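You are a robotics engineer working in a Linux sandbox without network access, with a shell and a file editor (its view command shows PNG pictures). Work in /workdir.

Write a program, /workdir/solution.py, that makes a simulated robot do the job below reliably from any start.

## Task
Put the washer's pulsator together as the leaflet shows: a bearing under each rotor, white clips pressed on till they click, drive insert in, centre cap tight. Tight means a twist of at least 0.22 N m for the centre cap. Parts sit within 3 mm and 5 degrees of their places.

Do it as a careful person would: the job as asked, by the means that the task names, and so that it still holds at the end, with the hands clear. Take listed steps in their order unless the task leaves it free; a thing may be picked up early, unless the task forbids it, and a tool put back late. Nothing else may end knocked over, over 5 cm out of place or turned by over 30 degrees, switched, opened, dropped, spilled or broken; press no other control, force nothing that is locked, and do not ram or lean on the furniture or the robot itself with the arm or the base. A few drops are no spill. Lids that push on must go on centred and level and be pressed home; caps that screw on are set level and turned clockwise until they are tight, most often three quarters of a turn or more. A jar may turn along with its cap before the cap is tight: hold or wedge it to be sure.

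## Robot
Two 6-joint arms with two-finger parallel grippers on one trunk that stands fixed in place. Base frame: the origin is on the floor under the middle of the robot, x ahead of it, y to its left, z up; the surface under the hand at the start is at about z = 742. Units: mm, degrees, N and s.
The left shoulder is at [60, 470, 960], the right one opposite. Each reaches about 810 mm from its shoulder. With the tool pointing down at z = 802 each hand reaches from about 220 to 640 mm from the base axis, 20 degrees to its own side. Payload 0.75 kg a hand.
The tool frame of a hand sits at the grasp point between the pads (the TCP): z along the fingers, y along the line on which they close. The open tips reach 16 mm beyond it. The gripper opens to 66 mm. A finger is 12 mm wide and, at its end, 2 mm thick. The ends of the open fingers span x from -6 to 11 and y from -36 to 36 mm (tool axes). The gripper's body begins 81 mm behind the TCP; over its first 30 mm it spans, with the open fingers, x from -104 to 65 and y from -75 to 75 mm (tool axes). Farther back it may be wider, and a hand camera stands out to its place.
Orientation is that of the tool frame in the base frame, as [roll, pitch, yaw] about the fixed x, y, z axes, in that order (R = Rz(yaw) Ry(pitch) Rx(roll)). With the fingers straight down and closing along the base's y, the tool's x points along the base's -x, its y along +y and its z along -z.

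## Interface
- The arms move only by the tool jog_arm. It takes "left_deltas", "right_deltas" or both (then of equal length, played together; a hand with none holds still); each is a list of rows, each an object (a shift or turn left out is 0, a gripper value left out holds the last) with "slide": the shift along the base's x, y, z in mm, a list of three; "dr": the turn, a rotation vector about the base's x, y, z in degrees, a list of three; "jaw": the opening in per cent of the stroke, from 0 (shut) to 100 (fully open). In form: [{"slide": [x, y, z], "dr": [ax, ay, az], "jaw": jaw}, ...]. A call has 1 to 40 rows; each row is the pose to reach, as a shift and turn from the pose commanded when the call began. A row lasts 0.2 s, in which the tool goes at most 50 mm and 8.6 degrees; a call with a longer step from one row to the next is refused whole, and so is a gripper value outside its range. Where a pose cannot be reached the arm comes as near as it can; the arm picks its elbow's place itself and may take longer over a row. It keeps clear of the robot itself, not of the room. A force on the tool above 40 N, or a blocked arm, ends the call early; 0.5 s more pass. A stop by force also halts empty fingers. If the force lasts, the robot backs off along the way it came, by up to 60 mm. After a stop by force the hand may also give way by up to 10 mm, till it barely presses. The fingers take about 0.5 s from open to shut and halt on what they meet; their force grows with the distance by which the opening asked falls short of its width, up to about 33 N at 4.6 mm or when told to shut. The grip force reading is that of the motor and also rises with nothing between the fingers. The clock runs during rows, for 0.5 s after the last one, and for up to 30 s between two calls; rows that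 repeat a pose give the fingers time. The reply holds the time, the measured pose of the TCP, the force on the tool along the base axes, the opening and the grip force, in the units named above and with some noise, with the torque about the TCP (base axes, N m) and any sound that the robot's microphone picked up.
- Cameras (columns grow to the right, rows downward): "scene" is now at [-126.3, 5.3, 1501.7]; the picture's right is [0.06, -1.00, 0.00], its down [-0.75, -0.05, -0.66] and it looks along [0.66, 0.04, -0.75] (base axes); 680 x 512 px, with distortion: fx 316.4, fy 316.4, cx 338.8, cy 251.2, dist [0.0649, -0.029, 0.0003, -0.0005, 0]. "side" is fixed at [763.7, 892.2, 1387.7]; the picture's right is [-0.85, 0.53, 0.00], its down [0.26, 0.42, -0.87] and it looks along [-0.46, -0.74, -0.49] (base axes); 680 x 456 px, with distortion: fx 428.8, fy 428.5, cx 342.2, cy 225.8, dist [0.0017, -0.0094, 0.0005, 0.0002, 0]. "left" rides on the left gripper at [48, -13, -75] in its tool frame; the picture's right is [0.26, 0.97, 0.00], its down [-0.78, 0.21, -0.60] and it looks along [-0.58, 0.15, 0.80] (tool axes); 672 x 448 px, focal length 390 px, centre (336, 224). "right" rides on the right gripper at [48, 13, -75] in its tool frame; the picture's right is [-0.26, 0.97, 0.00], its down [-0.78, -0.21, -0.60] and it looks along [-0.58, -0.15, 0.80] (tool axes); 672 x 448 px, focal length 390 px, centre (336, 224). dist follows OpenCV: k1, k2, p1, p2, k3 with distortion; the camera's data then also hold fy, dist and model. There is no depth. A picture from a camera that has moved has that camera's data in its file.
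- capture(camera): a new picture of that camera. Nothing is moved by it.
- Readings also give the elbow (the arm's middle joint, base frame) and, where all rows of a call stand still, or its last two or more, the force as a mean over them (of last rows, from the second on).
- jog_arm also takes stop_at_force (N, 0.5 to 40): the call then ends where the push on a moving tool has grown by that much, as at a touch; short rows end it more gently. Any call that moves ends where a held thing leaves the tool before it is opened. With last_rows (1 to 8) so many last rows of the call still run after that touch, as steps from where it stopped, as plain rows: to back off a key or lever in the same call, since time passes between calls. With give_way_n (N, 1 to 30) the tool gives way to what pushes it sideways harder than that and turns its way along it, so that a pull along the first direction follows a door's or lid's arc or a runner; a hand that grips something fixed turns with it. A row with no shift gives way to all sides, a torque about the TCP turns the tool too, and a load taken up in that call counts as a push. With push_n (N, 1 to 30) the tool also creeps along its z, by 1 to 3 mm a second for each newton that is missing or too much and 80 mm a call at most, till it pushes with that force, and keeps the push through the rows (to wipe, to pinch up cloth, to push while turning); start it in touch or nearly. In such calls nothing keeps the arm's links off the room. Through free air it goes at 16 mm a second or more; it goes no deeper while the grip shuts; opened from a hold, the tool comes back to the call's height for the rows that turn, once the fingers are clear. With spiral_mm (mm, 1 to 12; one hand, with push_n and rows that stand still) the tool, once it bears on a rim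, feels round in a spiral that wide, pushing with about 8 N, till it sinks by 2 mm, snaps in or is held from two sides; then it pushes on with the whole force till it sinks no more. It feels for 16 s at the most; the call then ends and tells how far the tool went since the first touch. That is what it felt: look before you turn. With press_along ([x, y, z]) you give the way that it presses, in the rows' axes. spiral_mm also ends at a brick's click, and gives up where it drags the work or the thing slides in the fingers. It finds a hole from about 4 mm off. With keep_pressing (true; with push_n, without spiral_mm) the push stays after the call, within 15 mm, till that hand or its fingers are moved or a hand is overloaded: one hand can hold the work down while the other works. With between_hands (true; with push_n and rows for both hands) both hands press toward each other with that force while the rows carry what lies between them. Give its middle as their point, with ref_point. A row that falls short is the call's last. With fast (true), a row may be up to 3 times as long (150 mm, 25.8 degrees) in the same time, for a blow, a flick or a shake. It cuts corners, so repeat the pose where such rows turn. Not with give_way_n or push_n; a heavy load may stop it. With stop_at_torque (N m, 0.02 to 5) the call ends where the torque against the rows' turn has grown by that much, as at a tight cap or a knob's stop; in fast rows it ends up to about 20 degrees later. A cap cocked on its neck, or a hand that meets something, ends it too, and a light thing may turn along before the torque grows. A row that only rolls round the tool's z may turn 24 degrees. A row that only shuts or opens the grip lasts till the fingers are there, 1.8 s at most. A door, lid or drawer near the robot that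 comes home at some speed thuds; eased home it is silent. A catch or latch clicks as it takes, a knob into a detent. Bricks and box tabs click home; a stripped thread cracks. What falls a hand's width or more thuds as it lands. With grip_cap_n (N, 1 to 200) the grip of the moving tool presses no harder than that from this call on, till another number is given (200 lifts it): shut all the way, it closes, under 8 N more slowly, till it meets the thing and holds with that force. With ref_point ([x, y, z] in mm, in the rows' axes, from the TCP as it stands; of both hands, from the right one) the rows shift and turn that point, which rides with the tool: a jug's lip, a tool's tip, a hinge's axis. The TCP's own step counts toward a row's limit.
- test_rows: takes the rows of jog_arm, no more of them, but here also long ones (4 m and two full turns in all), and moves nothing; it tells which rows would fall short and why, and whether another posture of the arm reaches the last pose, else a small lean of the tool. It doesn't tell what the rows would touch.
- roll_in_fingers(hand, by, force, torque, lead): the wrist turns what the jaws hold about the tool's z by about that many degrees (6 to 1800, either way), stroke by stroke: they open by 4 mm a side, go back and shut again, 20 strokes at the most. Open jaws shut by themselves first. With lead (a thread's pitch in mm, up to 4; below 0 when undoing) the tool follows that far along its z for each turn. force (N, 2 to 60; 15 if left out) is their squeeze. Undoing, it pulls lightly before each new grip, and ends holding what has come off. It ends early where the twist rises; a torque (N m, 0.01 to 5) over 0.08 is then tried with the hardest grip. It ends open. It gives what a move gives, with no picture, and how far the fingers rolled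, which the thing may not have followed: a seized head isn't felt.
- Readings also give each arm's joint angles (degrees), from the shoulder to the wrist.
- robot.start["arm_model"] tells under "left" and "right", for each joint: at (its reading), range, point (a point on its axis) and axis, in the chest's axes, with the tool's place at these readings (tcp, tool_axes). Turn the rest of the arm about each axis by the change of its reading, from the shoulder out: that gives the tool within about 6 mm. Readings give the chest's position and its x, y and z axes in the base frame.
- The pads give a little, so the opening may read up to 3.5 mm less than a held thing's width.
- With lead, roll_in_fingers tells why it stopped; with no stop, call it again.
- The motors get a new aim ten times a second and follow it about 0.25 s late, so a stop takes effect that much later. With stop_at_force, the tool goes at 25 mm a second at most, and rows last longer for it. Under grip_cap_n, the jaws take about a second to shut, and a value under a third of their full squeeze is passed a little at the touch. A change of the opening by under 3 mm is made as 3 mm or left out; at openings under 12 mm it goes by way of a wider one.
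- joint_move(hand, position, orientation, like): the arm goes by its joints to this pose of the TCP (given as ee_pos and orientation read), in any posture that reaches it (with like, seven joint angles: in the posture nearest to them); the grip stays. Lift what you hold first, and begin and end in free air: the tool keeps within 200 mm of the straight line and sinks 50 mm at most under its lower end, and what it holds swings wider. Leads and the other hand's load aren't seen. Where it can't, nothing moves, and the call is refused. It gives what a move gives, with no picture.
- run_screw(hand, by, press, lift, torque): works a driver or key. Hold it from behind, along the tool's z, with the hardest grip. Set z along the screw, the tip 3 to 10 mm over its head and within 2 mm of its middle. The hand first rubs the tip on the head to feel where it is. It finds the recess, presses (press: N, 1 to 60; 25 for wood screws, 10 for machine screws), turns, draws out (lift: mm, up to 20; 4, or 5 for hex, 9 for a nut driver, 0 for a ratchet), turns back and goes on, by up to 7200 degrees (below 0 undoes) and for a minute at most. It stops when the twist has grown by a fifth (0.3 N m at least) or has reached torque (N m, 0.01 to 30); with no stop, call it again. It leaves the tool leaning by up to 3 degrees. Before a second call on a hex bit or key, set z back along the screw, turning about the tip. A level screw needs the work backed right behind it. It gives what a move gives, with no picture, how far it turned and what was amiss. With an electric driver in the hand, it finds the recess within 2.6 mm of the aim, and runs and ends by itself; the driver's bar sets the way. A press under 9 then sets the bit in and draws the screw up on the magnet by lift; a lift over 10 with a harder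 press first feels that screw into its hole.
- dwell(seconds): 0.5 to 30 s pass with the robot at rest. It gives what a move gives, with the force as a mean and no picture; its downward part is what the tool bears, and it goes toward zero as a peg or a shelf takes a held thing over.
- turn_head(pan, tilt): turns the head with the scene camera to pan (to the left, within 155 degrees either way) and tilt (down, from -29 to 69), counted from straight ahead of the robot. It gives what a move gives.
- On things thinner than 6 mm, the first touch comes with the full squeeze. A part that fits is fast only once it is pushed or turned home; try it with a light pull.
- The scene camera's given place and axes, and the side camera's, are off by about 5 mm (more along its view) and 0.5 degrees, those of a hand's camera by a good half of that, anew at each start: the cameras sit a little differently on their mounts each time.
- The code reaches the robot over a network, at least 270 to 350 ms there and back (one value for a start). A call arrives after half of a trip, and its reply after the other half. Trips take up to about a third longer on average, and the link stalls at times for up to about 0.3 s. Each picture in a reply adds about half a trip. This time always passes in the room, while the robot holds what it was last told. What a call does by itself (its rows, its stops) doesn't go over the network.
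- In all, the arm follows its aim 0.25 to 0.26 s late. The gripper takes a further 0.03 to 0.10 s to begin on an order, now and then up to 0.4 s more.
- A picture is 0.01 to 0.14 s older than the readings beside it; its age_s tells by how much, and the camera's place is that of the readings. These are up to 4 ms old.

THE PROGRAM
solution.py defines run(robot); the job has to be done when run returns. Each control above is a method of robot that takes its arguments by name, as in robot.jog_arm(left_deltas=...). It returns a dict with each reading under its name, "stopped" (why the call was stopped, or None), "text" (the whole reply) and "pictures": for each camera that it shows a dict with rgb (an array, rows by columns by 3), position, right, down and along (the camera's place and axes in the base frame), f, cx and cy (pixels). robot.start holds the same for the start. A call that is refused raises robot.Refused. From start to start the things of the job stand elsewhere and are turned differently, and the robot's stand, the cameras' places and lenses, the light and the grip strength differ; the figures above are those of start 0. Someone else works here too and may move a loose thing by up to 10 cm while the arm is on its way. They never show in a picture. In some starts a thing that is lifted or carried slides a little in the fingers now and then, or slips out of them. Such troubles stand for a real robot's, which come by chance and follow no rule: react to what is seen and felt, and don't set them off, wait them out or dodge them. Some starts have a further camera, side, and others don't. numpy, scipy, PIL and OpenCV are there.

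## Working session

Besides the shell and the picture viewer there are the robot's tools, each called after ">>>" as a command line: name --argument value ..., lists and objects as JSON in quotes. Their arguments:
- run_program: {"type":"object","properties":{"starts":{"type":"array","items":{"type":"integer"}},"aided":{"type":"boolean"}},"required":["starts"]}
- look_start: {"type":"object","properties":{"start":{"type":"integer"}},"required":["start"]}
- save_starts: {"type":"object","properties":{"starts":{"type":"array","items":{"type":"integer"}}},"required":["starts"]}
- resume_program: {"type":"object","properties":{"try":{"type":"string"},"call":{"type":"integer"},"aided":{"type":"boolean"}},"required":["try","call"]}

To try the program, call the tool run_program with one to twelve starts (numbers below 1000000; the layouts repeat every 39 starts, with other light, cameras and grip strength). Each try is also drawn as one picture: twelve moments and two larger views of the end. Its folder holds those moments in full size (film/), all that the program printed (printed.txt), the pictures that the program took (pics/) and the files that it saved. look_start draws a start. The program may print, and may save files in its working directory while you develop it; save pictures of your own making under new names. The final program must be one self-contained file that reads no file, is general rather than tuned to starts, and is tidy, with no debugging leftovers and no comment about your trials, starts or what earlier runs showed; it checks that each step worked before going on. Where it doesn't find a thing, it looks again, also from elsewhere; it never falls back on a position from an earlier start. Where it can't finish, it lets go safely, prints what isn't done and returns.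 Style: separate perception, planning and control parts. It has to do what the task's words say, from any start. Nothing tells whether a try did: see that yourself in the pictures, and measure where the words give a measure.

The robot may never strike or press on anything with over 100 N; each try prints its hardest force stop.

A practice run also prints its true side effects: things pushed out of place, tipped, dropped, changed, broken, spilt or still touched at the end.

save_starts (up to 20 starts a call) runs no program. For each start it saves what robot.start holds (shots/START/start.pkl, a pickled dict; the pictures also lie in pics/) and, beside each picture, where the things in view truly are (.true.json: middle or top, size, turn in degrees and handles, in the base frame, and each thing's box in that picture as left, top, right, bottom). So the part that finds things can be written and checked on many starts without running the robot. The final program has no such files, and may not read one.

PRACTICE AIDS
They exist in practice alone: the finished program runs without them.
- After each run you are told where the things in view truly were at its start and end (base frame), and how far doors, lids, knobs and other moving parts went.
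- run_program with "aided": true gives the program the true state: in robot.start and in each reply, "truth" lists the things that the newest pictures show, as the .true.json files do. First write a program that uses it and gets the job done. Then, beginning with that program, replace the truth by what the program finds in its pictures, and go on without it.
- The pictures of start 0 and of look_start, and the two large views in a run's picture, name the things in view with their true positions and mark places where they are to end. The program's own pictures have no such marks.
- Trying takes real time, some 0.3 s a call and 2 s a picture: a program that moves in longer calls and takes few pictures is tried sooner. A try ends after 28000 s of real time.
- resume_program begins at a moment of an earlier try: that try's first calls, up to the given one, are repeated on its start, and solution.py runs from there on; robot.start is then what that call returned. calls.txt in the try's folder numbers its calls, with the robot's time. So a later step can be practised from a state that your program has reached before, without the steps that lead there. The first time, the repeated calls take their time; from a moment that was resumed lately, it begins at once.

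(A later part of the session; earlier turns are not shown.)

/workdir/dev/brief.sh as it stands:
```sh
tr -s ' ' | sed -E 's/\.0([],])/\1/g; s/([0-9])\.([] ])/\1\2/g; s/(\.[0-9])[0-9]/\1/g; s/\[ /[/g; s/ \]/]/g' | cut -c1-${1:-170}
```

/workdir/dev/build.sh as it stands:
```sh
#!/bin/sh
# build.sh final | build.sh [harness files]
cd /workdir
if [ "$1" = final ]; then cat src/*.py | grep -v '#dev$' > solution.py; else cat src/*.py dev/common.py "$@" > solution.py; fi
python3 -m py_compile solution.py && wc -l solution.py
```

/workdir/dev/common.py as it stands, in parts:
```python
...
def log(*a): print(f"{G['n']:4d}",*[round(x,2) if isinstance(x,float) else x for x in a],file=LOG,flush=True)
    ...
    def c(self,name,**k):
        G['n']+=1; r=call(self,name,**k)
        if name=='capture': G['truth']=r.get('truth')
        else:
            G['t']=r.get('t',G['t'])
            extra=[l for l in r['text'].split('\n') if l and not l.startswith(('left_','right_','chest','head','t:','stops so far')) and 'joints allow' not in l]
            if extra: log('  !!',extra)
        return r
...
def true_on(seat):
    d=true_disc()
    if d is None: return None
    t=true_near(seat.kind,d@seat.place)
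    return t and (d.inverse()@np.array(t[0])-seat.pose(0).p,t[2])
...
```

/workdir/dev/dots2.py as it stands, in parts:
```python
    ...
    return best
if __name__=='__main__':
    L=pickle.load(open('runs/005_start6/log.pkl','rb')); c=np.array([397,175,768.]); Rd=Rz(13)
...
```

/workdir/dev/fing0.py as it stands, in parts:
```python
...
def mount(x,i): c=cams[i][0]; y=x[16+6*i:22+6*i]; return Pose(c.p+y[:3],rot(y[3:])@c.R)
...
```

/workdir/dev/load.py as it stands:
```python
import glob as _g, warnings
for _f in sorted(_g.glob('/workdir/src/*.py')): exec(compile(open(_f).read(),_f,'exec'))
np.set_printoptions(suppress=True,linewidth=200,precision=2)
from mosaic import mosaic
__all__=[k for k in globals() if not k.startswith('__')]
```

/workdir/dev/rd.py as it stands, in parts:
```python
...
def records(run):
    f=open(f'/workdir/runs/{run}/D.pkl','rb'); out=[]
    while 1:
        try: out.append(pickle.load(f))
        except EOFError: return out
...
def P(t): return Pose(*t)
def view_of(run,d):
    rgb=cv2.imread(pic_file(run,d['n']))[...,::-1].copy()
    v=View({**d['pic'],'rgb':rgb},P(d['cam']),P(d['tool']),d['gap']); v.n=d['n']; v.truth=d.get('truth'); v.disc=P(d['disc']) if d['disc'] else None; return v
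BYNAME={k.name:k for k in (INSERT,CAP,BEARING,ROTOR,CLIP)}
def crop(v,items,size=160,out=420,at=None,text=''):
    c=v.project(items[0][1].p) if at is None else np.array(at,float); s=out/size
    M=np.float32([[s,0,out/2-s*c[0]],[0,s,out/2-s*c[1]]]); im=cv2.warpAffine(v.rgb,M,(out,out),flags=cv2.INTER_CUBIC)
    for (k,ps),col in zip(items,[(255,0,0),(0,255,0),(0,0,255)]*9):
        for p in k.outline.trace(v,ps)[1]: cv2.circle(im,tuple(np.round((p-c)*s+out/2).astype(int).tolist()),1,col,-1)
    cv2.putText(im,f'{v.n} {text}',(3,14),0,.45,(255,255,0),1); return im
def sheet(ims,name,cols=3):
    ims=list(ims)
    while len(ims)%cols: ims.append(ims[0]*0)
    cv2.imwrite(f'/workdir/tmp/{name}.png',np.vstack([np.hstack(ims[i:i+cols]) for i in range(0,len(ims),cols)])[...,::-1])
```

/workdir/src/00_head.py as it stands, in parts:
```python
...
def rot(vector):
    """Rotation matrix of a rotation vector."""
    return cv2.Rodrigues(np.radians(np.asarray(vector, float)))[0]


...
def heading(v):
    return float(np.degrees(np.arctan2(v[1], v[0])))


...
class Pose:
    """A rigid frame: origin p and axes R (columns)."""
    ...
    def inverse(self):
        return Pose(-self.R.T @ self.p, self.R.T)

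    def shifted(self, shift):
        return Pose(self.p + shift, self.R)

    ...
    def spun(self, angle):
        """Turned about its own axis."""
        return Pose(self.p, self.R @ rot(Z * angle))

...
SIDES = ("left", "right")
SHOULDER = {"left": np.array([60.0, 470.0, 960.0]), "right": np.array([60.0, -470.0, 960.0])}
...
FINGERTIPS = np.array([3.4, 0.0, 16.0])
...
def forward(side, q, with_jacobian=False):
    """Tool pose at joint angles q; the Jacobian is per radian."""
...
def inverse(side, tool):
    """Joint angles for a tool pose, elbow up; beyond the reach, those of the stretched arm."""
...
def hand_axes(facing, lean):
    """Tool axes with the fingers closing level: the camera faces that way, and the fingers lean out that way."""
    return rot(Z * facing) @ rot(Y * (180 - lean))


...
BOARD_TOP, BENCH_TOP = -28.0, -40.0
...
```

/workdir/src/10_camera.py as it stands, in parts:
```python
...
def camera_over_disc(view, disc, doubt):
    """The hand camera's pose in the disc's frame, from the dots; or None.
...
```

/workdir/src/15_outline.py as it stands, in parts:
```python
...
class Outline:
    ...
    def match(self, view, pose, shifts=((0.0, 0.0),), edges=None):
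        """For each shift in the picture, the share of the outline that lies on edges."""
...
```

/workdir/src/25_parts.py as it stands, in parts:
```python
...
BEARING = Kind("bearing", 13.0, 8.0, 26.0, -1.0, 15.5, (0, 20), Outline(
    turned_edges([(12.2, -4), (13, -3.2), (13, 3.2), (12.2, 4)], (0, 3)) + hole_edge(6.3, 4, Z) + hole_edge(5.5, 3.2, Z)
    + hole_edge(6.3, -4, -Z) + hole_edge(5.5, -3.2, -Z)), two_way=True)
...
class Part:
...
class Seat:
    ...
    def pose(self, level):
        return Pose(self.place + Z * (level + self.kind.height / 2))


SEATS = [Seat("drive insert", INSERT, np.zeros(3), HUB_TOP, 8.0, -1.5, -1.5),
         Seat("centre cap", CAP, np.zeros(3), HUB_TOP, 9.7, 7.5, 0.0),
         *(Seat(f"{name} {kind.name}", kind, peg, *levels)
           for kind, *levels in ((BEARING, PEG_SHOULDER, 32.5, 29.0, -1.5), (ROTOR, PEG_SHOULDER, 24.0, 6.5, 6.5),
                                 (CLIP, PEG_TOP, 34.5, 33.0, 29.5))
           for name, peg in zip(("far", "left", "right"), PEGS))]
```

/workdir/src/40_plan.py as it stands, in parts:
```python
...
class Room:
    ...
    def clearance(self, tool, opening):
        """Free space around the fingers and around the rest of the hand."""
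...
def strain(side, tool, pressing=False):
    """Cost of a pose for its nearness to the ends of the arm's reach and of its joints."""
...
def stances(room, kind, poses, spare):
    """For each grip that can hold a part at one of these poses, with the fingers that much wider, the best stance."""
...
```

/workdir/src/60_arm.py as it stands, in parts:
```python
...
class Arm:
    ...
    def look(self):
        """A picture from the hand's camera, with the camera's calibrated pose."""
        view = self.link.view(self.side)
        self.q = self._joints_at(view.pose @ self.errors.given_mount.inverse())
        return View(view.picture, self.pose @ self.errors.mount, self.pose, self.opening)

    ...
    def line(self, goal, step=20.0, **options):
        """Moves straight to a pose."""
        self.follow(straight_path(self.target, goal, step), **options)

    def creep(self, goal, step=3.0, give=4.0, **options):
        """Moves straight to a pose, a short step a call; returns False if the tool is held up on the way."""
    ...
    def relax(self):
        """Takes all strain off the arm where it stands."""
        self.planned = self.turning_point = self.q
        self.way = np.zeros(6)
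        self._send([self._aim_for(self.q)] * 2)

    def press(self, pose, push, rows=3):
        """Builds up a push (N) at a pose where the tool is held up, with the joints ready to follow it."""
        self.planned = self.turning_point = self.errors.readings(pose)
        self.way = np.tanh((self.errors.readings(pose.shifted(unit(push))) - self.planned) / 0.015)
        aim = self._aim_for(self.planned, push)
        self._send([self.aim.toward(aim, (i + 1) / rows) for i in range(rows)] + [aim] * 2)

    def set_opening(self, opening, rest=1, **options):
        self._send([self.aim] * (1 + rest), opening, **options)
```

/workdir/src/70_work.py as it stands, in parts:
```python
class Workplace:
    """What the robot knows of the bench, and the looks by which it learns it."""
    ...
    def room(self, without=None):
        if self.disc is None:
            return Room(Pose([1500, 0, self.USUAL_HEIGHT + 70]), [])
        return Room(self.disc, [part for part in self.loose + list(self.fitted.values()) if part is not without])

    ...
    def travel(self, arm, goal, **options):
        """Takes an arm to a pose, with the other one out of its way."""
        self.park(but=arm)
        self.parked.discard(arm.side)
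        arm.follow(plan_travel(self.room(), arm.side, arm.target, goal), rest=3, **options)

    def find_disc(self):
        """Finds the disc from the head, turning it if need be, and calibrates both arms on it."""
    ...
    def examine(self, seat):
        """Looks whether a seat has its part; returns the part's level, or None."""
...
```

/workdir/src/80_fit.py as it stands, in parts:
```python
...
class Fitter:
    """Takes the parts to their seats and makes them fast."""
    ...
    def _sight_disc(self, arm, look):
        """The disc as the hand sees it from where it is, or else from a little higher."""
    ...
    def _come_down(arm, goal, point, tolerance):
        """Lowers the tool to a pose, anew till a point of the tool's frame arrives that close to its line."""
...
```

```bash
cd /workdir/runs && for r in 018_*; do echo $r; tail -5 $r/printed.txt | cut -c1-200; grep -E "==|TROUBLE|RESULT|!!|MISSED|on seat" $r/log.txt | sh ../dev/brief.sh 130 | head -60; done
```

```text
018_start50
far bearing: the far bearing is not home
far bearing: the left arm stopped: stopped in row 2 (left hand): the force on the tool passed its limit at 44 N (the readings are from after the stop); the commanded pose is now the measured one
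far bearing: the left arm stopped: stopped in row 4 (left hand): the force on the tool passed its limit at 40 N (the readings are from after the stop); the commanded pose is now the measured one
far bearing: the far bearing is not home
Stopped: the far bearing could not be fitted. Not done: far bearing, left bearing, right bearing, far rotor, left rotor, right rotor, far clip, left clip, right clip.
 158 == drive insert right -35 0.5 True 524.3
 210 on seat drive insert 0.5 0.8 TRUE (array([-1 , 0.0, -1.7]), 0)
 227 on seat drive insert -0.6 0.7 TRUE (array([0 , 0 , -1.7]), 0)
 227 == centre cap right -35 0.4 True 656.9
 282 on seat centre cap 8.1 0.9 TRUE (array([1 , -0.0, 7.8]), 0)
 366 on seat centre cap 1.1 0.8 TRUE (array([0 , 0 , 0.8]), 0)
 366 == far bearing left -25 0.1 True 943.3
 411 on seat far bearing 27.5 0.3 TRUE (array([-1.8 , 1.4, 28.3]), 11)
 413 on seat far bearing 25.8 0.4 TRUE (array([-1.8 , 1.4, 28.3]), 11)
 443 on seat far bearing 26.7 0.4 TRUE (array([0.1, 0.3, 26.3]), 19)
 445 on seat far bearing 27.6 0.5 TRUE (array([0.1, 0.3, 26.3]), 19)
 445 TROUBLE the far bearing is not home
 450 on seat far bearing 27.7 0.5 TRUE (array([0.1, 0.3, 26.3]), 19)
 468 !! ['stopped in row 4 (left hand): the force on the tool passed its limit at 40 N (the readings are from after the stop); the
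 468 TROUBLE the left arm stopped: stopped in row 4 (left hand): the force on the tool passed its limit at 40 N (the readings are 
 473 on seat far bearing 25.8 0.4 TRUE (array([-0.8, 1.4, 24.3]), 18)
 475 on seat far bearing 26.4 0.5 TRUE (array([-0.8, 1.4, 24.3]), 18)
 499 on seat far bearing 25.8 0.4 TRUE (array([0.1, 0.3, 24.3]), 17)
 499 TROUBLE the far bearing is not home
 504 on seat far bearing 25.7 0.4 TRUE (array([0.1, 0.3, 24.3]), 17)
 533 on seat far bearing 25.5 0.4 TRUE (array([0.1, 0.3, 24.3]), 17)
 535 on seat far bearing 26.1 0.5 TRUE (array([0.1, 0.3, 24.3]), 17)
 535 TROUBLE the far bearing is not home
 540 on seat far bearing 26.2 0.5 TRUE (array([0.1, 0.3, 24.3]), 17)
 564 on seat far bearing 24.6 0.3 TRUE (array([0.1, 0.3, 24.3]), 18)
 566 on seat far bearing 25.6 0.5 TRUE (array([0.1, 0.3, 24.3]), 18)
 566 TROUBLE the far bearing is not home
 571 on seat far bearing 25.6 0.5 TRUE (array([0.1, 0.3, 24.3]), 18)
 592 !! ['stopped in row 2 (left hand): the force on the tool passed its limit at 44 N (the readings are from after the stop); the
 592 TROUBLE the left arm stopped: stopped in row 2 (left hand): the force on the tool passed its limit at 44 N (the readings are 
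 597 on seat far bearing 23.8 0.5 TRUE (array([0.0, -0.6, 23.3]), 15)
 616 !! ['stopped in row 4 (left hand): the force on the tool passed its limit at 40 N (the readings are from after the stop); the
 616 TROUBLE the left arm stopped: stopped in row 4 (left hand): the force on the tool passed its limit at 40 N (the readings are 
 621 on seat far bearing 23.2 0.5 TRUE (array([0.0, -0.6, 22.3]), 14)
 644 on seat far bearing 22.4 0.6 TRUE (array([0.0, -0.6, 21.3]), 12)
 644 TROUBLE the far bearing is not home
 646 RESULT ['far bearing', 'left bearing', 'right bearing', 'far rotor', 'left rotor', 'right rotor', 'far clip', 'left clip', 'r
018_start52
far bearing: the left arm stopped: stopped in row 5 (left hand): the force on the tool passed its limit at 40 N (the readings are from after the stop); the commanded pose is now the measured one
far bearing: the far bearing is not home
far bearing: the far bearing is not home
far bearing: the left arm stopped: stopped in row 4 (left hand): the force on the tool passed its limit at 40 N (the readings are from after the stop); the commanded pose is now the measured one
Stopped: the far bearing could not be fitted. Not done: far bearing, left bearing, right bearing, far rotor, left rotor, right rotor, far clip, left clip, right clip.
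 128 == drive insert right -15 0.0 True 425.5
 161 on seat drive insert -0.4 0.6 TRUE (array([0.2, 0.9, -1.7]), 0)
 161 == centre cap right -25 0.1 True 488.3
 191 on seat centre cap 8.6 0.8 TRUE (array([0 , 0 , 7.8]), 0)
 290 on seat centre cap 1.1 0.8 TRUE (array([0 , 0 , -0.2]), 0)
 290 == far bearing left -25 0.1 True 759.1
 318 on seat far bearing 27.8 0.8 TRUE (array([0.2, 0.1, 27.3]), 0)
 341 !! ['stopped in row 3 (left hand): the force on the tool passed its limit at 42 N (the readings are from after the stop); the
 341 TROUBLE the left arm stopped: stopped in row 3 (left hand): the force on the tool passed its limit at 42 N (the readings are 
 346 on seat far bearing 25.3 0.5 TRUE (array([-0.4, 1.3, 23.3]), 19)
 366 !! ['stopped in row 4 (left hand): the force on the tool passed its limit at 41 N (the readings are from after the stop); the
 366 TROUBLE the left arm stopped: stopped in row 4 (left hand): the force on the tool passed its limit at 41 N (the readings are 
 371 on seat far bearing 24.8 0.5 TRUE (array([-0.6, 0.3, 23.3]), 16)
 400 on seat far bearing 22.7 0.5 TRUE (array([0.2, 0.1, 22.3]), 14)
 400 TROUBLE the far bearing is not home
 405 on seat far bearing 22.5 0.5 TRUE (array([0.2, 0.1, 22.3]), 14)
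 423 !! ['stopped in row 5 (left hand): the force on the tool passed its limit at 41 N (the readings are from after the stop); the
 423 TROUBLE the left arm stopped: stopped in row 5 (left hand): the force on the tool passed its limit at 41 N (the readings are 
 428 on seat far bearing 22.3 0.6 TRUE (array([0.2, 0.1, 22.3]), 13)
 448 !! ['stopped in row 5 (left hand): the force on the tool passed its limit at 40 N (the readings are from after the stop); the
 448 TROUBLE the left arm stopped: stopped in row 5 (left hand): the force on the tool passed its limit at 40 N (the readings are 
 453 on seat far bearing 21.6 0.6 TRUE (array([0.2, 0.1, 20.3]), 11)
 476 on seat far bearing 20.5 0.7 TRUE (array([0.2, 0.1, 19.3]), 9)
 476 TROUBLE the far bearing is not home
 481 on seat far bearing 20.5 0.7 TRUE (array([0.2, 0.1, 19.3]), 9)
 505 on seat far bearing 17.8 0.6 TRUE (array([0.2, 0.1, 17.3]), 9)
 505 TROUBLE the far bearing is not home
 510 on seat far bearing 17.8 0.5 TRUE (array([0.2, 0.1, 17.3]), 9)
 529 !! ['stopped in row 4 (left hand): the force on the tool passed its limit at 40 N (the readings are from after the stop); the
 529 TROUBLE the left arm stopped: stopped in row 4 (left hand): the force on the tool passed its limit at 40 N (the readings are 
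 531 RESULT ['far bearing', 'left bearing', 'right bearing', 'far rotor', 'left rotor', 'right rotor', 'far clip', 'left clip', 'r
018_start69
far clip: the right arm stopped: stopped in row 4 (right hand): the force on the tool passed its limit at 41 N (the readings are from after the stop); the commanded pose is now the measured one
far clip: the right arm stopped: stopped in row 4 (right hand): the force on the tool passed its limit at 40 N (the readings are from after the stop); the commanded pose is now the measured one
far clip: the right arm stopped: stopped in row 3 (right hand): the force on the tool passed its limit at 40 N (the readings are from after the stop); the commanded pose is now the measured one
far clip: the right arm stopped: stopped in row 5 (right hand): the force on the tool passed its limit at 40 N (the readings are from after the stop); the commanded pose is now the measured one
Stopped: the far clip could not be fitted. Not done: far clip, left clip, right clip.
 137 == drive insert right -15 0.0 True 447.7
 170 on seat drive insert 0.0 0.7 TRUE (array([-0.1 , 0.9, -1.7]), 0)
 209 on seat drive insert 0.1 0.7 TRUE (array([-0.1 , 0.9, -1.7]), 0)
 209 TROUBLE the drive insert is not home
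 214 on seat drive insert 0.1 0.7 TRUE (array([-0.1 , 0.9, -1.7]), 0)
 241 on seat drive insert 0.0 0.7 TRUE (array([-0.1 , 0.9, -1.7]), 0)
 241 TROUBLE the drive insert is not home
 246 on seat drive insert 0.0 0.7 TRUE (array([-0.1 , 0.9, -1.7]), 0)
 262 on seat drive insert -0.0 0.7 TRUE (array([-0.1 , 0.9, -1.7]), 0)
 262 == centre cap right -10 0.0 True 677.4
 292 on seat centre cap 8.6 0.8 TRUE (array([0 , 0 , 6.8]), 0)
 375 on seat centre cap 1.0 0.8 TRUE (array([0 , 0 , -0.2]), 0)
 375 == far bearing left -30 0.3 True 918.2
 418 on seat far bearing 26.0 0.8 TRUE (array([-0.3, -0.3, 24.3]), 1)
 443 on seat far bearing 23.9 0.4 TRUE (array([-0.1, -1.3, 22.3]), 12)
 443 TROUBLE the far bearing is not home
 448 on seat far bearing 25.0 0.4 TRUE (array([-0.1, -1.3, 22.3]), 12)
 467 !! ['stopped in row 5 (right hand): the force on the tool passed its limit at 46 N (the readings are from after the stop); th
 467 TROUBLE the right arm stopped: stopped in row 5 (right hand): the force on the tool passed its limit at 46 N (the readings ar
 472 on seat far bearing 21.6 0.6 TRUE (array([-0.1, -1.3, 20.3]), 11)
 522 on seat far bearing 10.8 0.5 TRUE (array([-0.3, -0.3, 9.3]), 9)
 522 TROUBLE the far bearing is not home
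 527 on seat far bearing 10.8 0.5 TRUE (array([-0.3, -0.3, 9.3]), 9)
 552 on seat far bearing 5.4 0.5 TRUE (array([-0.3, -0.3, 4.3]), 9)
 552 TROUBLE the far bearing is not home
 557 on seat far bearing 5.4 0.5 TRUE (array([-0.3, -0.3, 4.3]), 9)
 601 on seat far bearing 1.3 0.5 TRUE (array([-0.5, 0.1, 0.3]), 9)
 601 TROUBLE the far bearing is not home
 606 on seat far bearing 1.3 0.5 TRUE (array([-0.5, 0.1, 0.3]), 9)
 635 on seat far bearing 0.6 0.5 TRUE (array([-0.5, 0.1, -0.7]), 6)
 635 TROUBLE the far bearing is not home
 640 on seat far bearing 0.6 0.5 TRUE (array([-0.5, 0.1, -0.7]), 6)
 663 on seat far bearing -0.9 0.6 TRUE (array([-0.4, -0.8, -1.7]), 0)
 663 == left bearing left -10 0.0 True 1486.1
 699 on seat left bearing 28.5 0.7 TRUE (array([0.8, -0.3, 26.3]), 4)
 742 on seat left bearing -0.4 0.6 TRUE (array([-1.2, 0.4, -1.7]), 0)
 742 == right bearing left -25 0.1 True 1632.1
 770 on seat right bearing 27.5 0.8 TRUE (array([-0.2, 0.1, 26.3]), 1)
 802 on seat right bearing -0.5 0.6 TRUE (array([-0.1, -0.8, -1.7]), 0)
 802 == far rotor left -30 0.3 True 1757.2
 856 on seat far rotor 7.0 0.7 TRUE (array([-0.6, 1.1, 6.3]), 0)
 856 == left rotor left -10 0.0 True 1860.9
 896 on seat left rotor 7.3 0.6 TRUE (array([-1.1, -0.5, 6.3]), 0)
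 896 == right rotor left -30 0.3 True 1930.6
 958 on seat right rotor 8.1 0.6 TRUE (array([-0.1, -0.8, 6.3]), 0)
 974 on seat right rotor 7.8 0.6 TRUE (array([-0.1, -0.8, 6.3]), 0)
 974 == far clip right -25 0.1 True 2081.9
1010 on seat far clip 30.9 0.8 TRUE (array([-0.5, 0.1, 29.8]), 0)
1029 !! ['stopped in row 3 (right hand): the force on the tool passed its limit at 42 N (the readings are from after the stop); th
1029 TROUBLE the right arm stopped: stopped in row 3 (right hand): the force on the tool passed its limit at 42 N (the readings ar
1034 on seat far clip 30.9 0.8 TRUE (array([0.4, 0.2, 29.8]), 0)
1076 !! ['stopped in row 5 (right hand): the force on the tool passed its limit at 40 N (the readings are from after the stop); th
1076 TROUBLE the right arm stopped: stopped in row 5 (right hand): the force on the tool passed its limit at 40 N (the readings ar
1081 on seat far clip 31.4 0.8 TRUE (array([0.3, 1.2, 29.8]), 0)
1099 !! ['stopped in row 5 (right hand): the force on the tool passed its limit at 40 N (the readings are from after the stop); th
1099 TROUBLE the right arm stopped: stopped in row 5 (right hand): the force on the tool passed its limit at 40 N (the readings ar
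1104 on seat far clip 30.9 0.8 TRUE (array([0.4, 0.2, 29.8]), 0)
1147 !! ['stopped in row 3 (right hand): the force on the tool passed its limit at 40 N (the readings are from after the stop); th
1147 TROUBLE the right arm stopped: stopped in row 3 (right hand): the force on the tool passed its limit at 40 N (the readings ar
1152 on seat far clip 31.4 0.8 TRUE (array([0.4, 0.2, 29.8]), 0)
```

```bash
cd /workdir/runs; cat > ../dev/seg.sh <<'E'
awk -v a=$2 -v b=$3 '$1>=a && $1<=b' /workdir/runs/$1/log.txt | grep -v '!!' | sed 's/array//g' | sh /workdir/dev/brief.sh ${4:-130}
E
sh ../dev/seg.sh 018_start52 291 346 150; echo; sh ../dev/seg.sh 018_start69 675 742 | grep -E "lowered|nudged|press|relax|come"; echo;  sh ../dev/seg.sh 018_start69 995 1030
```

```text
 292 again [1.8 -1.2 0.5] [0 -0 0] 0.8
 298 again [-0.0 -0.1 0.1] [-0 -0 -0] 0.7
 298 grasp miss [-0.0 -0.2 -0.8]
 299 gap 24.3
 301 hand [0.2 0.0 0.1] 0.7 free [0.1 0.0 0.6] [-0.2 2.8 -0.1] 0.7 gap 24.3 (([-4.4, -1.9, 1]), 0)
 303 hand [-0.0 -0.0 0] 0.8 free [-0.4 0.0 0.6] [-0.2 -3.2 -0.1] 0.8 gap 24.3 (([-5 , -2.4, -0]), 0)
 303 sight [1.5 -1.6 0.0] [-0.0 -0.0 -1.7]
 309 come down [0.1 0.4 -0]
 311 lowered 30.9 [-4.3 4.7 4.8] [1.9 -0.2]
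 312 nudged 30.9 [5.5 -4.6 7.7] [2.0 -0.1]
 313 nudged 29.2 [2.6 -2.2 7.2] [-0.8 0.7]
 318 sight [0.7 -2.3 0.0] [-0.1 -0.0 -1.6]
 318 on seat far bearing 27.8 0.8 TRUE (([0.2, 0.1, 27.3]), 0)
 320 sight [1.2 -1.8 -0.1] [-0.0 0 -1.6]
 326 come down [-1.0 -0.0 -0]
 329 press 6.0 28.8 [-0.2 -0.7 7.6] [-0.9 0.8] 15.4
 330 press 6.0 28.7 [0.1 0.1 7.8] [-0.9 0.9] 15.4
 331 press 9.0 27.6 [1.5 -2.8 10.1] [-1.7 1.4] 15.4
 332 press 9.0 27.6 [1.1 -2.1 11.2] [-1.7 1.5] 15.4
 333 press 12.0 26.6 [4.5 -6.1 16.4] [-2.5 2.0] 15.4
 334 press 12.0 26.4 [5.8 -7.0 17.7] [-2.6 2.0] 15.4
 335 press 15.0 25.9 [1.8 -3.5 17.0] [-3.6 2.7] 15.4
 336 press 18.0 25.0 [4.1 -4.8 21.3] [-3.8 3.2] 15.4
 337 press 21.0 24.5 [2.0 -3.4 22.7] [-5.1 4.2] 15.4
 338 press 24.0 23.8 [8.0 -8.9 28.6] [-5.9 5.3] 15.4
 339 press 27.0 22.7 [-2.2 0.7 27.0] [-8.3 7.2] 15.4
 340 press 27.0 22.6 [-2.6 1.3 27.5] [-8.3 7.2] 15.4
 341 TROUBLE the left arm stopped: stopped in row 3 (left hand): the force on the tool passed its limit at 42 N (the readings are from after the stop)
 346 sight [0.7 -1.8 0.1] [-0.0 -0.0 -1.5]
 346 on seat far bearing 25.3 0.5 TRUE (([-0.4, 1.3, 23.3]), 19)

 683 come down [-1.1 0.6 0]
 689 come down [0.2 -0.0 -0]
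 692 lowered 29.4 [0 0.7 6.5] [0.7 -0.7]
 693 nudged 29.4 [3.5 -1.9 11.3] [0.7 -0.7]
 694 nudged 26.6 [4.8 -4.8 14.4] [0.3 -0.4]
 709 come down [-0.3 1.8 -0]
 715 come down [-1.2 -0.2 -0]
 718 press 6.0 27.6 [1.0 -3.6 11.6] [0.9 -3.8] 15.7
 719 press 9.0 27.6 [3.7 -6 14.4] [0.9 -3.8] 15.7
 720 press 12.0 25.5 [0.6 -2.2 10.7] [0.2 -2.7] 15.9
 721 press 12.0 25.5 [0.7 -1.7 11.3] [0.1 -2.6] 15.9
 722 press 15.0 23.2 [5.7 -9.0 16.5] [-0.1 -2.8] 15.9
 723 press 15.0 22.3 [2.0 -3.9 14.1] [-0.7 -1.9] 15.8
 724 press 18.0 22.0 [2.0 -3.7 17.5] [-0.6 -1.9] 15.8
 725 press 21.0 20.5 [1.8 -4.3 16.9] [-0.6 -1.7] 15.8
 726 press 21.0 19.1 [0.2 -2.1 17.5] [-0.6 -1.8] 15.8
 727 press 21.0 18.9 [1.4 -4.4 18.3] [-0.7 -1.7] 15.8
 728 press 24.0 15.7 [1.4 -3.9 18.1] [-0.5 -1.5] 15.8
 729 press 24.0 14.1 [2.0 -5.0 19.2] [-0.6 -1.4] 15.8
 730 press 24.0 13.0 [2.5 -5.4 19.3] [-0.5 -1.5] 15.8
 731 press 24.0 10.5 [2.8 -5.6 18.9] [-0.8 -1.5] 15.8
 732 press 24.0 7.8 [3.3 -5.7 18.5] [-0.7 -1.5] 15.8
 733 press 24.0 5.4 [4.2 -7.9 18.3] [-0.8 -1.5] 15.8
 734 press 24.0 3.4 [2.4 -5.2 18.8] [-0.8 -1.5] 15.8
 735 press 24.0 0.3 [3.0 -5.9 18.5] [-0.8 -1.4] 15.8
 736 press 24.0 0.1 [5.0 -7.2 29.0] [-0.6 -1.4] 15.7
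 737 press 27.0 0.1 [3.9 -6.2 31.8] [-0.6 -1.4] 15.6
 738 press 30.0 0.2 [2.5 -3.8 33.8] [-0.5 -1.2] 15.3
 739 relaxed 1.8

 999 come down [-0.6 0.2 0]
1003 lowered 31.4 [-1.1 -1.5 4.4] [0.2 0.4]
1004 nudged 31.2 [3.1 4.8 12.4] [0.9 0.1]
1005 nudged 31.1 [2.6 3.0 14.6] [0.4 -0.1]
1010 sight [-0.5 0.0 -0.1] [-0.0 0.0 0.1]
1010 on seat far clip 30.9 0.8 TRUE (([-0.5, 0.1, 29.8]), 0)
1012 sight [-0.4 0.3 -0.1] [-0.0 0 0.0]
1018 come down [-0.9 0.2 -0]
1021 press 6.0 32.1 [0.6 2.5 9.8] [-0.5 0.2] 5.0
1022 press 9.0 31.2 [-1.9 -0.5 11.1] [-2.7 -1.0] 5.0
1023 press 12.0 30.9 [6.1 8.2 18.4] [-2.3 -0.8] 5.0
1024 press 15.0 30.9 [5.0 7.5 20.2] [-2.5 -1.0] 5.0
1025 press 18.0 30.9 [9.3 11.9 24.0] [-2.7 -1.1] 5.0
1026 press 21.0 30.5 [4.5 6.1 24.4] [-3.1 -1.8] 5.0
1027 press 24.0 30.4 [8.5 10.2 28.1] [-3.2 -1.8] 5.0
1028 press 27.0 30.4 [9.4 11.9 32.5] [-3.3 -2.0] 5.0
1029 TROUBLE the right arm stopped: stopped in row 3 (right hand): the force on the tool passed its limit at 42 N (the readings ar
```

```bash
cd /workdir/dev; cat > fits.py <<'E'
from rd import *
def fits(run,what=None,lo=0,hi=1e9):
    last=None
    for d in records(run):
        if d['tag']=='look': last=d
        elif d['tag']=='fit' and (what is None or d['what'] in what) and lo<=d['n']<=hi: yield d,view_of(run,last)
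if __name__=='__main__':
    ims=[]
    for a in sys.argv[1:]:
        run,what,lo,hi=a.split(':')
        for d,v in fits(run.replace('_','_start'),what.split(',') if what else None,int(lo),int(hi)):
            k=BYNAME[d['kind']]; ps=P(d['pose']); ims.append(crop(v,[(k,ps)],(k.radius*2+30)*390/(v.pose.inverse()@ps.p)[2],240,text=f"{run} {d['what']} {k.outline.match(v,ps)[0]:.2f}"))
    sheet(ims[:20],'a',min(5,len(ims)))
E
python3 fits.py 018_52::291:346 018_69:seat:170:170 018_69:seat:1010:1010 018_69:seat:958:958
```

```text
(no output)
```

View /workdir/tmp/a.png

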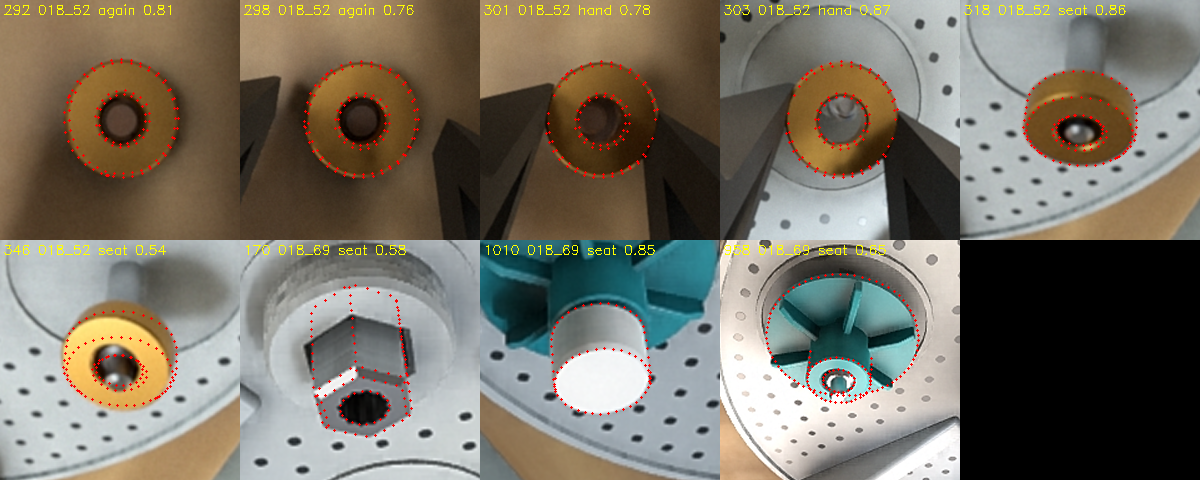

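```bash
cd /workdir; cat >> dev/common.py <<'E'
def resumed(robot,done=0):
    r=robot.dwell(seconds=0.5); G['n']+=3
    r['pictures']={s:robot.capture(camera=s)['pictures'][s] for s in SIDES}; robot.start=r
    w=Workplace(robot); w.find_disc()
    for s in SEATS[:done]: w.fitted[s]=Part(s.kind,w.disc@s.pose(s.home))
    return w,Fitter(w)
E
cat > dev/x12.py <<'E'
def run(robot):
    w,f=resumed(robot,2); seat=SEATS[2]; level=w.examine(seat); k=BEARING
    for rep in range(3):
        st=stances(w.room(w.fitted[seat]),k,[w.disc@seat.pose(2)],9); g,s=min(st.items(),key=lambda i:i[0].cost+i[1].cost); a=w.arms[g.side]; d=w.disc
        at=lambda h:(d@seat.pose(h+2.7)).spun(s.spin)@g.tool
        w.travel(a,at(level+25),opening=38); d=f._sight_disc(a,a.look); f._come_down(a,at(level),FINGERTIPS,2); a.set_opening(0,rest=2)
        Rr=rot(Z*heading(d@seat.place-SHOULDER[a.side])); err=lambda:(a.pose@FINGERTIPS-at(0)@FINGERTIPS)@Rr
        log('X',g.side,g.lean,err(),a.opening); push=6; n=0
        try:
            while push<=33 and n<30:
                z=err()[2]; a.press(at(z),-Z*push); n+=1; v=a.look(); c=camera_over_disc(v,d,15)
                tip=c and (d@c@a.errors.mount.inverse()@FINGERTIPS-at(0)@FINGERTIPS)@Rr
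                jac=forward(a.side,a.q,True)[1]; tau=-jac.T@np.r_[a.force/1000,a.torque]*[1]*1
                log('X',push,err(),'seen',tip,'F',(a.force@Rr).round(),'tau',tau[[1,2,4]],a.opening,true_on(seat)[0][2],true_on(seat)[1])
                if z-err()[2]<1: push+=3
                if err()[2]<-1 or err()[2]<true_on(seat)[0][2]-3.5: break
        except Trouble as e: log('X',e)
        a.relax(); a.set_opening(38,rest=2); a.line(a.target.shifted(Z*40),step=8); level=w.examine(seat); log('X level',level)
        if level is None or level<1: break
E
sh dev/build.sh dev/x12.py
```

```text
1762 solution.py
```

>>> resume_program --try "018_start52" --call 317 --aided true

```text
start 52: the program ran to its end; ended at 1063 s after 121 calls; force stops 0; side effects: none; picture: runs/019_start52/film.png
truly, at the start (base frame, mm): rotor bearing middle [291.0, 180.0, 753.0], turned -75.0 degrees; small rotor middle [211.0, 332.0, 756.0], turned 15.0 degrees; rotor bearing middle [378.0, 203.0, 753.0], turned -75.0 degrees; small rotor middle [301.0, 401.0, 755.0], turned 67.0 degrees; rotor bearing middle [465.0, 226.0, 753.0], turned -75.0 degrees; small rotor middle [302.0, 301.0, 756.0], turned 179.0 degrees; drive insert middle [434.0, -410.0, 759.0], turned 117.0 degrees; rotor clip middle [522.0, -401.0, 752.0], turned 109.0 degrees; rotor clip middle [479.0, -311.0, 752.0], turned -172.0 degrees; rotor clip middle [334.0, -215.0, 752.0], turned -112.0 degrees; centre cap middle [634.0, -192.0, 761.0], turned 28.0 degrees; pulsator disc middle [442.0, -2.0, 778.0], turned -75.0 degrees; pulsator parts board middle [442.0, -2.0, 746.0], turned -75.0 degrees
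truly, at the end (base frame, mm): rotor bearing middle [292.0, 179.0, 753.0], turned -75.0 degrees; small rotor middle [212.0, 331.0, 756.0], turned 15.0 degrees; rotor bearing middle [379.0, 202.0, 753.0], turned -75.0 degrees; small rotor middle [302.0, 400.0, 754.0], turned 67.0 degrees; rotor bearing middle [528.0, 20.0, 800.0], turned 166.0 degrees; small rotor middle [304.0, 300.0, 756.0], turned 179.0 degrees; rotor clip middle [523.0, -402.0, 752.0], turned 109.0 degrees; rotor clip middle [480.0, -312.0, 752.0], turned -172.0 degrees; rotor clip middle [335.0, -216.0, 752.0], turned -112.0 degrees; centre cap middle [443.0, -3.0, 788.0], turned -24.0 degrees; pulsator disc middle [443.0, -3.0, 778.0], turned -75.0 degrees; pulsator parts board middle [443.0, -4.0, 746.0], turned -75.0 degrees; pulsator leaflet middle [746.0, 67.0, 866.0], turned -69.0 degrees; teal t-shirt middle [802.0, -278.0, 762.0], its own corners (two of the hem, then the upper outer ends) [[851.0, -249.0, 735.0], [855.0, -313.0, 734.0], [836.0, -373.0, 735.0], [755.0, -274.0, 734.0]], the middle of its top edge [821.0, -329.0, 760.0], 21% lying open
```

>>> resume_program --try "018_start69" --call 417 --aided true

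```text
start 69: the program ran to its end; ended at 1271 s after 129 calls; force stops 1, the hardest at 40 N; side effects: none; picture: runs/020_start69/film.png
truly, at the start (base frame, mm): rotor bearing middle [344.0, 211.0, 759.0], turned -96.0 degrees; small rotor middle [516.0, 391.0, 762.0], turned -173.0 degrees; rotor bearing middle [433.0, 202.0, 759.0], turned -96.0 degrees; small rotor middle [352.0, 332.0, 762.0], turned 155.0 degrees; rotor bearing middle [523.0, 193.0, 759.0], turned -96.0 degrees; small rotor middle [626.0, 349.0, 760.0], turned -113.0 degrees; drive insert middle [361.0, -406.0, 765.0], turned -165.0 degrees; rotor clip middle [583.0, -211.0, 745.0], turned -111.0 degrees; rotor clip middle [240.0, -385.0, 757.0], turned 107.0 degrees; rotor clip middle [547.0, -294.0, 757.0], turned -83.0 degrees; centre cap middle [331.0, -198.0, 766.0], turned 75.0 degrees; pulsator disc middle [422.0, -13.0, 784.0], turned -96.0 degrees; pulsator parts board middle [422.0, -13.0, 752.0], turned -96.0 degrees
truly, at the end (base frame, mm): rotor bearing middle [344.0, 212.0, 759.0], turned -96.0 degrees; small rotor middle [516.0, 392.0, 762.0], turned -173.0 degrees; rotor bearing middle [434.0, 203.0, 759.0], turned -96.0 degrees; small rotor middle [352.0, 333.0, 762.0], turned 155.0 degrees; rotor bearing middle [510.0, -20.0, 803.0], turned -63.0 degrees; small rotor middle [627.0, 350.0, 760.0], turned -113.0 degrees; drive insert middle [423.0, -11.0, 791.0], turned 24.0 degrees; rotor clip middle [583.0, -211.0, 745.0], turned -111.0 degrees; rotor clip middle [240.0, -383.0, 757.0], turned 107.0 degrees; rotor clip middle [547.0, -293.0, 757.0], turned -83.0 degrees; centre cap middle [423.0, -11.0, 794.0], turned -73.0 degrees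; pulsator disc middle [423.0, -11.0, 784.0], turned -96.0 degrees; pulsator parts board middle [422.0, -12.0, 752.0], turned -96.0 degrees; pulsator leaflet middle [747.0, -62.0, 871.0], turned -102.0 degrees; teal t-shirt middle [664.0, -397.0, 768.0], its own corners (two of the hem, then the upper outer ends) [[720.0, -387.0, 740.0], [701.0, -448.0, 740.0], [662.0, -497.0, 740.0], [621.0, -376.0, 740.0]], the middle of its top edge [663.0, -451.0, 766.0], 21% lying open
```

```bash
cd /workdir/runs; for r in 019* 020*; do echo $r; grep " X " $r/log.txt | cut -c7- | sh ../dev/brief.sh 110 | head -40; done
```

```text
019_start52
 left -25 [0.4 -0.1 27.4] 24.3
 6 [0.6 -0.1 27.0] seen [0.3 -0.0 27.2] F [2 0 7] tau [4.4 2.9 0.8] 24.3 27.3 0
 9 [0.2 0.1 26.6] seen [0.5 -0.1 26.5] F [-1 -1 9] tau [6.0 3.4 0.8] 24.3 26.3 1
 12 [0.1 0.3 26.4] seen [0.4 -0.1 26.4] F [5 -1 12] tau [8.6 5.9 2.0] 24.3 26.3 0
 15 [-2.1 0.6 23.9] seen [-0.8 0.0 23.7] F [9 1 14] tau [10.5 7.6 2.8] 24.3 25.3 8
 15 [-2.1 0.7 23.8] seen [-0.8 0.1 23.6] F [6 0 15] tau [10.7 7.2 2.3] 24.3 25.3 8
 18 [-3.2 1.2 20.7] seen [-1.8 0.4 20.7] F [12 1 16] tau [12.3 9.1 3.4] 24.3 24.3 16
 level 25.7
 left -25 [0.5 -0.7 26.0] 24.3
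 6 [0.3 -0.3 25.8] seen [0.6 -0.3 26] F [4 -0 9] tau [6.3 4.3 1.5] 24.3 24.3 16
 9 [-0.0 0.1 25.4] seen [0.6 -0.2 25.6] F [6 -1 13] tau [9.3 6.5 2.3] 24.3 24.3 17
 12 [-0.9 0.0 24.9] seen [0.3 -0.1 25.1] F [9 0 14] tau [10.9 8.1 3.1] 24.3 24.3 19
 15 [-3.8 0.9 20.5] seen [-2.3 0.6 20.7] F [9 1 15] tau [11.1 8.2 3.1] 24.3 23.3 19
 15 [-3.8 0.9 20.5] seen [-2.3 0.7 20.7] F [6 1 16] tau [11.0 7.5 2.4] 24.3 23.3 19
 18 [-6.4 1.8 16.2] seen [-4.8 1.4 16.4] F [11 2 16] tau [12.3 9.2 3.5] 24.3 23.3 19
 level 25.7
 left -25 [-0.8 0.2 21.3] 24.3
 6 [-0.5 0.1 21.2] seen [-0.8 0.2 21.1] F [1 -0 9] tau [5.7 3.3 0.6] 24.3 23.3 19
 9 [-0.4 0.1 21.3] seen [-0.9 0.2 21.1] F [-2 -1 11] tau [7.0 3.6 0.6] 24.3 23.3 19
 12 [-0.4 0.2 21.2] seen [-0.8 0.2 21.1] F [3 -0 13] tau [9.2 5.7 1.6] 24.3 23.3 19
 15 [-1.4 0.4 19.3] seen [-1.5 0.4 19.1] F [13 1 17] tau [13.1 9.9 3.6] 24.3 23.3 19
 level 25.8
020_start69
 right -20 [-0.3 -0.1 24.9] 24.8
 6 [-0.7 -0.1 25.0] seen [-0.7 -0.0 25.3] F [-0 1 7] tau [4.5 2.6 0.6] 24.8 24.3 1
 9 [-1.1 -0.1 24.7] seen [-1.0 -0.0 25.0] F [7 0 10] tau [7.4 5.5 2] 24.8 24.3 0
 12 [-1.7 -0.4 23.8] seen [-1.7 -0.2 23.9] F [5 1 12] tau [8.5 5.9 2.1] 24.6 23.3 7
 15 [-2.5 -0.8 22.3] seen [-2.5 -0.8 22.5] F [6 0 13] tau [9.2 6.5 2.3] 24.5 22.3 12
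 15 [-3.8 -1.6 21.4] seen [-3.7 -1.4 21.3] F [-1 -0 14] tau [9.3 5.2 1.1] 24.2 22.3 14
 18 [-3.9 -1.4 19.9] seen [-4.0 -1.5 20.4] F [14 -1 18] tau [13.2 10.2 3.8] 24.2 22.3 14
 18 [-4.4 -1.7 19.1] seen [-4.3 -1.6 19.4] F [13 -1 19] tau [13.7 10.3 3.7] 24.1 22.3 14
 21 [-5.8 -2.0 17.3] seen [-5.5 -2.1 17.5] F [17 -1 17] tau [13.3 10.8 4.2] 24.1 22.3 14
 level 24.0
 right -20 [-1.3 -0.8 22.6] 24.2
 6 [-1.3 -0.8 22.2] seen [-1.5 -0.7 22.6] F [4 -2 14] tau [9.5 6.1 1.6] 24.2 21.3 13
 9 [-1.4 -0.7 22.1] seen [-1.5 -0.7 22.5] F [-0 -1 11] tau [6.9 3.9 0.8] 24.2 21.3 13
 12 [-1.5 -0.5 22.1] seen [-1.5 -0.7 22.4] F [2 -1 13] tau [8.5 5.2 1.3] 24.2 21.3 13
 15 [-1.5 -0.5 21.8] seen [-1.5 -0.6 22.2] F [15 -1 18] tau [13.6 10.5 4] 24.2 21.3 12
 18 [-1.7 -0.4 21.4] seen [-1.7 -0.6 21.8] F [3 -1 15] tau [10.4 6.6 2.0] 24.2 21.3 12
 21 [-2.4 -0.5 20.1] seen [-2.4 -0.8 20.6] F [13 -1 17] tau [13.1 10.1 3.9] 24.2 21.3 12
 21 [-3.0 -0.6 19.3] seen [-2.8 -0.9 19.7] F [13 -2 18] tau [13.4 10.3 4] 24.1 21.3 12
 24 [-6.2 -2 13.1] seen [-6.2 -2.3 13.4] F [15 -2 18] tau [13.7 10.6 4.0] 24.1 21.3 12
 level 22.1
 right -20 [-0.0 -0.3 22.2] 24.2
 6 [0.3 -0.2 22.2] seen [-0.0 -0.1 22.5] F [9 -1 14] tau [9.8 7.1 2.4] 24.2 20.3 11
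 9 [-0.4 -0.1 22.1] seen [-0.0 -0.1 22.4] F [2 -0 10] tau [7.2 4.6 1.4] 24.2 20.3 11
 12 [-0.5 -0.1 21.9] seen [-0.1 -0.0 22.2] F [6 0 14] tau [10.1 7.0 2.4] 24.2 20.3 11
 15 [-0.4 -0.0 21.8] seen [-0.1 -0.0 22.2] F [13 -1 14] tau [10.8 8.8 3.7] 24.2 20.3 11
 18 [-1.3 -0.5 20.4] seen [-1.1 -0.3 20.8] F [13 -0 15] tau [11.5 9.3 3.9] 24.2 20.3 11
 18 [-1.4 -0.4 20.2] seen [-1.2 -0.3 20.7] F [11 -1 16] tau [11.7 8.8 3.4] 24.2 20.3 11
 21 [-2.4 -0.7 19.2] seen [-2.1 -0.6 19.4] F [16 -1 17] tau [13.3 10.7 4.4] 24.2 20.3 11
 21 [-2.5 -0.7 19.1] seen [-2.1 -0.6 19.3] F [17 -2 18] tau [13.6 11.0 4.5] 24.2 20.3 11
 the right arm stopped: stopped in row 5 (right hand): the force on the tool passed its limit at 40 N (the rea
 level 21.4
```

```bash
cd /workdir; cat > dev/x13.py <<'E'
def run(robot):
    w,f=resumed(robot,3); a=w.arms['right']
    for lean,dist in ((-25,600),(-40,630),(0,450)):
        hd=26; p=SHOULDER['right']+rot(Z*hd)@X*dist; p[2]=w.disc.p[2]+BOARD_TOP; Rr=rot(Z*hd)
        axes=hand_axes(hd+160 if lean==0 else hd+180,lean); c=FINGERTIPS+X*4.9*np.sign(lean)
        if lean: axes=hand_axes(hd,-lean); c=FINGERTIPS-X*4.9*np.sign(lean)*-1
        c=min((FINGERTIPS+X*4.9,FINGERTIPS-X*4.9),key=lambda c:(axes@c)[2])
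        tool=Pose(p-axes@c,axes); log('X lean',lean,strain('right',tool),w.room().clearance(tool,40),c)
        w.travel(a,tool.shifted(Z*25),opening=15)
        err=lambda:(a.pose@c-p)@Rr
        for push in (10,22):
            a.line(tool.shifted(Z*15)); a.creep(tool.shifted(-Z*3),give=2.5)
            try:
                a.press(tool.shifted(Z*err()[2]),-Z*push)
                for i in range(7):
                    if i in (0,2,6): log('X',push,i,err(),'F',(a.force@Rr).round(),'T',a.torque@Rr,'dq',(inverse('right',a.aim)-a.q)[[1,2,4]])
                    a.set_opening(40 if i%2==0 else 15)
            except Trouble as e: log('X',e)
            a.relax()
        a.line(tool.shifted(Z*30))
E
sh dev/build.sh dev/x13.py
```

```text
1763 solution.py
```

>>> resume_program --try "018_start52" --call 317

```text
start 52: the program ran to its end; ended at 1067 s after 131 calls; force stops 1, the hardest at 48 N; side effects: none; picture: runs/021_start52/film.png
truly, at the start (base frame, mm): rotor bearing middle [291.0, 180.0, 753.0], turned -75.0 degrees; small rotor middle [211.0, 332.0, 756.0], turned 15.0 degrees; rotor bearing middle [378.0, 203.0, 753.0], turned -75.0 degrees; small rotor middle [301.0, 401.0, 755.0], turned 67.0 degrees; rotor bearing middle [465.0, 226.0, 753.0], turned -75.0 degrees; small rotor middle [302.0, 301.0, 756.0], turned 179.0 degrees; drive insert middle [434.0, -410.0, 759.0], turned 117.0 degrees; rotor clip middle [522.0, -401.0, 752.0], turned 109.0 degrees; rotor clip middle [479.0, -311.0, 752.0], turned -172.0 degrees; rotor clip middle [334.0, -215.0, 752.0], turned -112.0 degrees; centre cap middle [634.0, -192.0, 761.0], turned 28.0 degrees; pulsator disc middle [442.0, -2.0, 778.0], turned -75.0 degrees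; pulsator parts board middle [442.0, -2.0, 746.0], turned -75.0 degrees
truly, at the end (base frame, mm): rotor bearing middle [292.0, 179.0, 753.0], turned -75.0 degrees; small rotor middle [212.0, 331.0, 756.0], turned 15.0 degrees; rotor bearing middle [379.0, 202.0, 753.0], turned -75.0 degrees; small rotor middle [302.0, 401.0, 754.0], turned 67.0 degrees; rotor bearing middle [529.0, 16.0, 804.0], turned 163.0 degrees; small rotor middle [304.0, 300.0, 756.0], turned 179.0 degrees; rotor clip middle [524.0, -402.0, 752.0], turned 109.0 degrees; rotor clip middle [480.0, -312.0, 752.0], turned -172.0 degrees; rotor clip middle [335.0, -216.0, 752.0], turned -112.0 degrees; centre cap middle [443.0, -4.0, 788.0], turned -25.0 degrees; pulsator disc middle [443.0, -4.0, 778.0], turned -77.0 degrees; pulsator parts board middle [443.0, -4.0, 746.0], turned -75.0 degrees; teal t-shirt middle [802.0, -278.0, 762.0], its own corners (two of the hem, then the upper outer ends) [[851.0, -249.0, 735.0], [855.0, -313.0, 734.0], [836.0, -373.0, 735.0], [755.0, -274.0, 734.0]], the middle of its top edge [821.0, -329.0, 760.0], 21% lying open; pulsator leaflet middle [746.0, 67.0, 866.0], turned -69.0 degrees
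```

```bash
cd /workdir/runs; for r in 021*; do echo $r; grep " X " $r/log.txt | cut -c7- | sh ../dev/brief.sh 110 | head -40; done
```

```text
021_start52
 lean -25 0.0 (np.float64(-0.0452365234825265), np.float64(48.1822823442933)) [8.3 0 16]
 10 0 [3.1 -0.4 2.5] F [7 0 12] T [0.0 -0.2 -0.0] dq [0.6 0.7 1.5]
 10 2 [1.7 -2.3 2.4] F [2 -1 15] T [-0.0 -0.1 -0.0] dq [0.7 0.7 1.1]
 10 6 [0.8 -0.0 2.2] F [4 -0 14] T [-0 0.1 0] dq [0.7 0.7 0.7]
 22 0 [-1.2 0.6 2.3] F [17 1 21] T [0.1 -0.3 -0.0] dq [2.3 1.7 1.8]
 22 2 [-3.4 2.3 2.1] F [12 2 24] T [0.0 -0.2 -0.0] dq [2.4 1.5 1.5]
 22 6 [-6.4 8.2 2.5] F [5 5 26] T [0.0 0.1 -0.0] dq [2.7 1.1 0.9]
 lean -40 inf (np.float64(-0.1855752193718217), np.float64(35.5212018395718)) [8.3 0 16]
 10 0 [1.3 -0.4 2.6] F [4 -0 12] T [0.0 -0.3 -0.0] dq [0.7 0.8 1.4]
 10 2 [-0.2 -4.1 2.6] F [1 -2 14] T [0.0 -0.1 0] dq [0.9 0.8 0.7]
 10 6 [-0.6 -4.8 2.7] F [-1 -3 15] T [-0.0 -0.1 -0.0] dq [0.9 0.8 0.4]
 22 0 [-3.2 -0.4 2.6] F [12 1 24] T [0.0 -0.5 0] dq [2.8 1.8 2.0]
 22 2 [-5.1 -1.3 2.4] F [6 0 27] T [-0.0 -0.3 -0.0] dq [3.0 1.6 1.5]
 22 6 [-7.0 -7.0 2.5] F [1 -1 29] T [-0.0 0.0 0] dq [3.2 1.4 1.2]
 lean 0 0.0 (np.float64(0.0), np.float64(50.0)) [8.3 0 16]
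 10 0 [0.1 -0.2 2.1] F [-5 -0 18] T [-0.1 -0.0 0.0] dq [0.7 0.2 -0.0]
 10 2 [-0.6 -1.8 2.1] F [-6 0 18] T [-0.0 -0.1 0.0] dq [0.6 0.5 -0.5]
 10 6 [0.8 -2.1 2.3] F [-5 -1 18] T [-0.1 -0.0 -0.0] dq [0.6 0.6 -0.3]
 22 0 [1.2 -0.9 2.1] F [4 -1 31] T [-0.6 0.0 -0.0] dq [1.9 0.9 0.4]
 22 2 [0.2 -0.8 2.2] F [2 -1 28] T [-0.0 -0.1 0.0] dq [2 0.8 0.2]
 the right arm stopped: stopped in row 1 (right hand): the force on the tool passed its limit at 48 N (the rea
```

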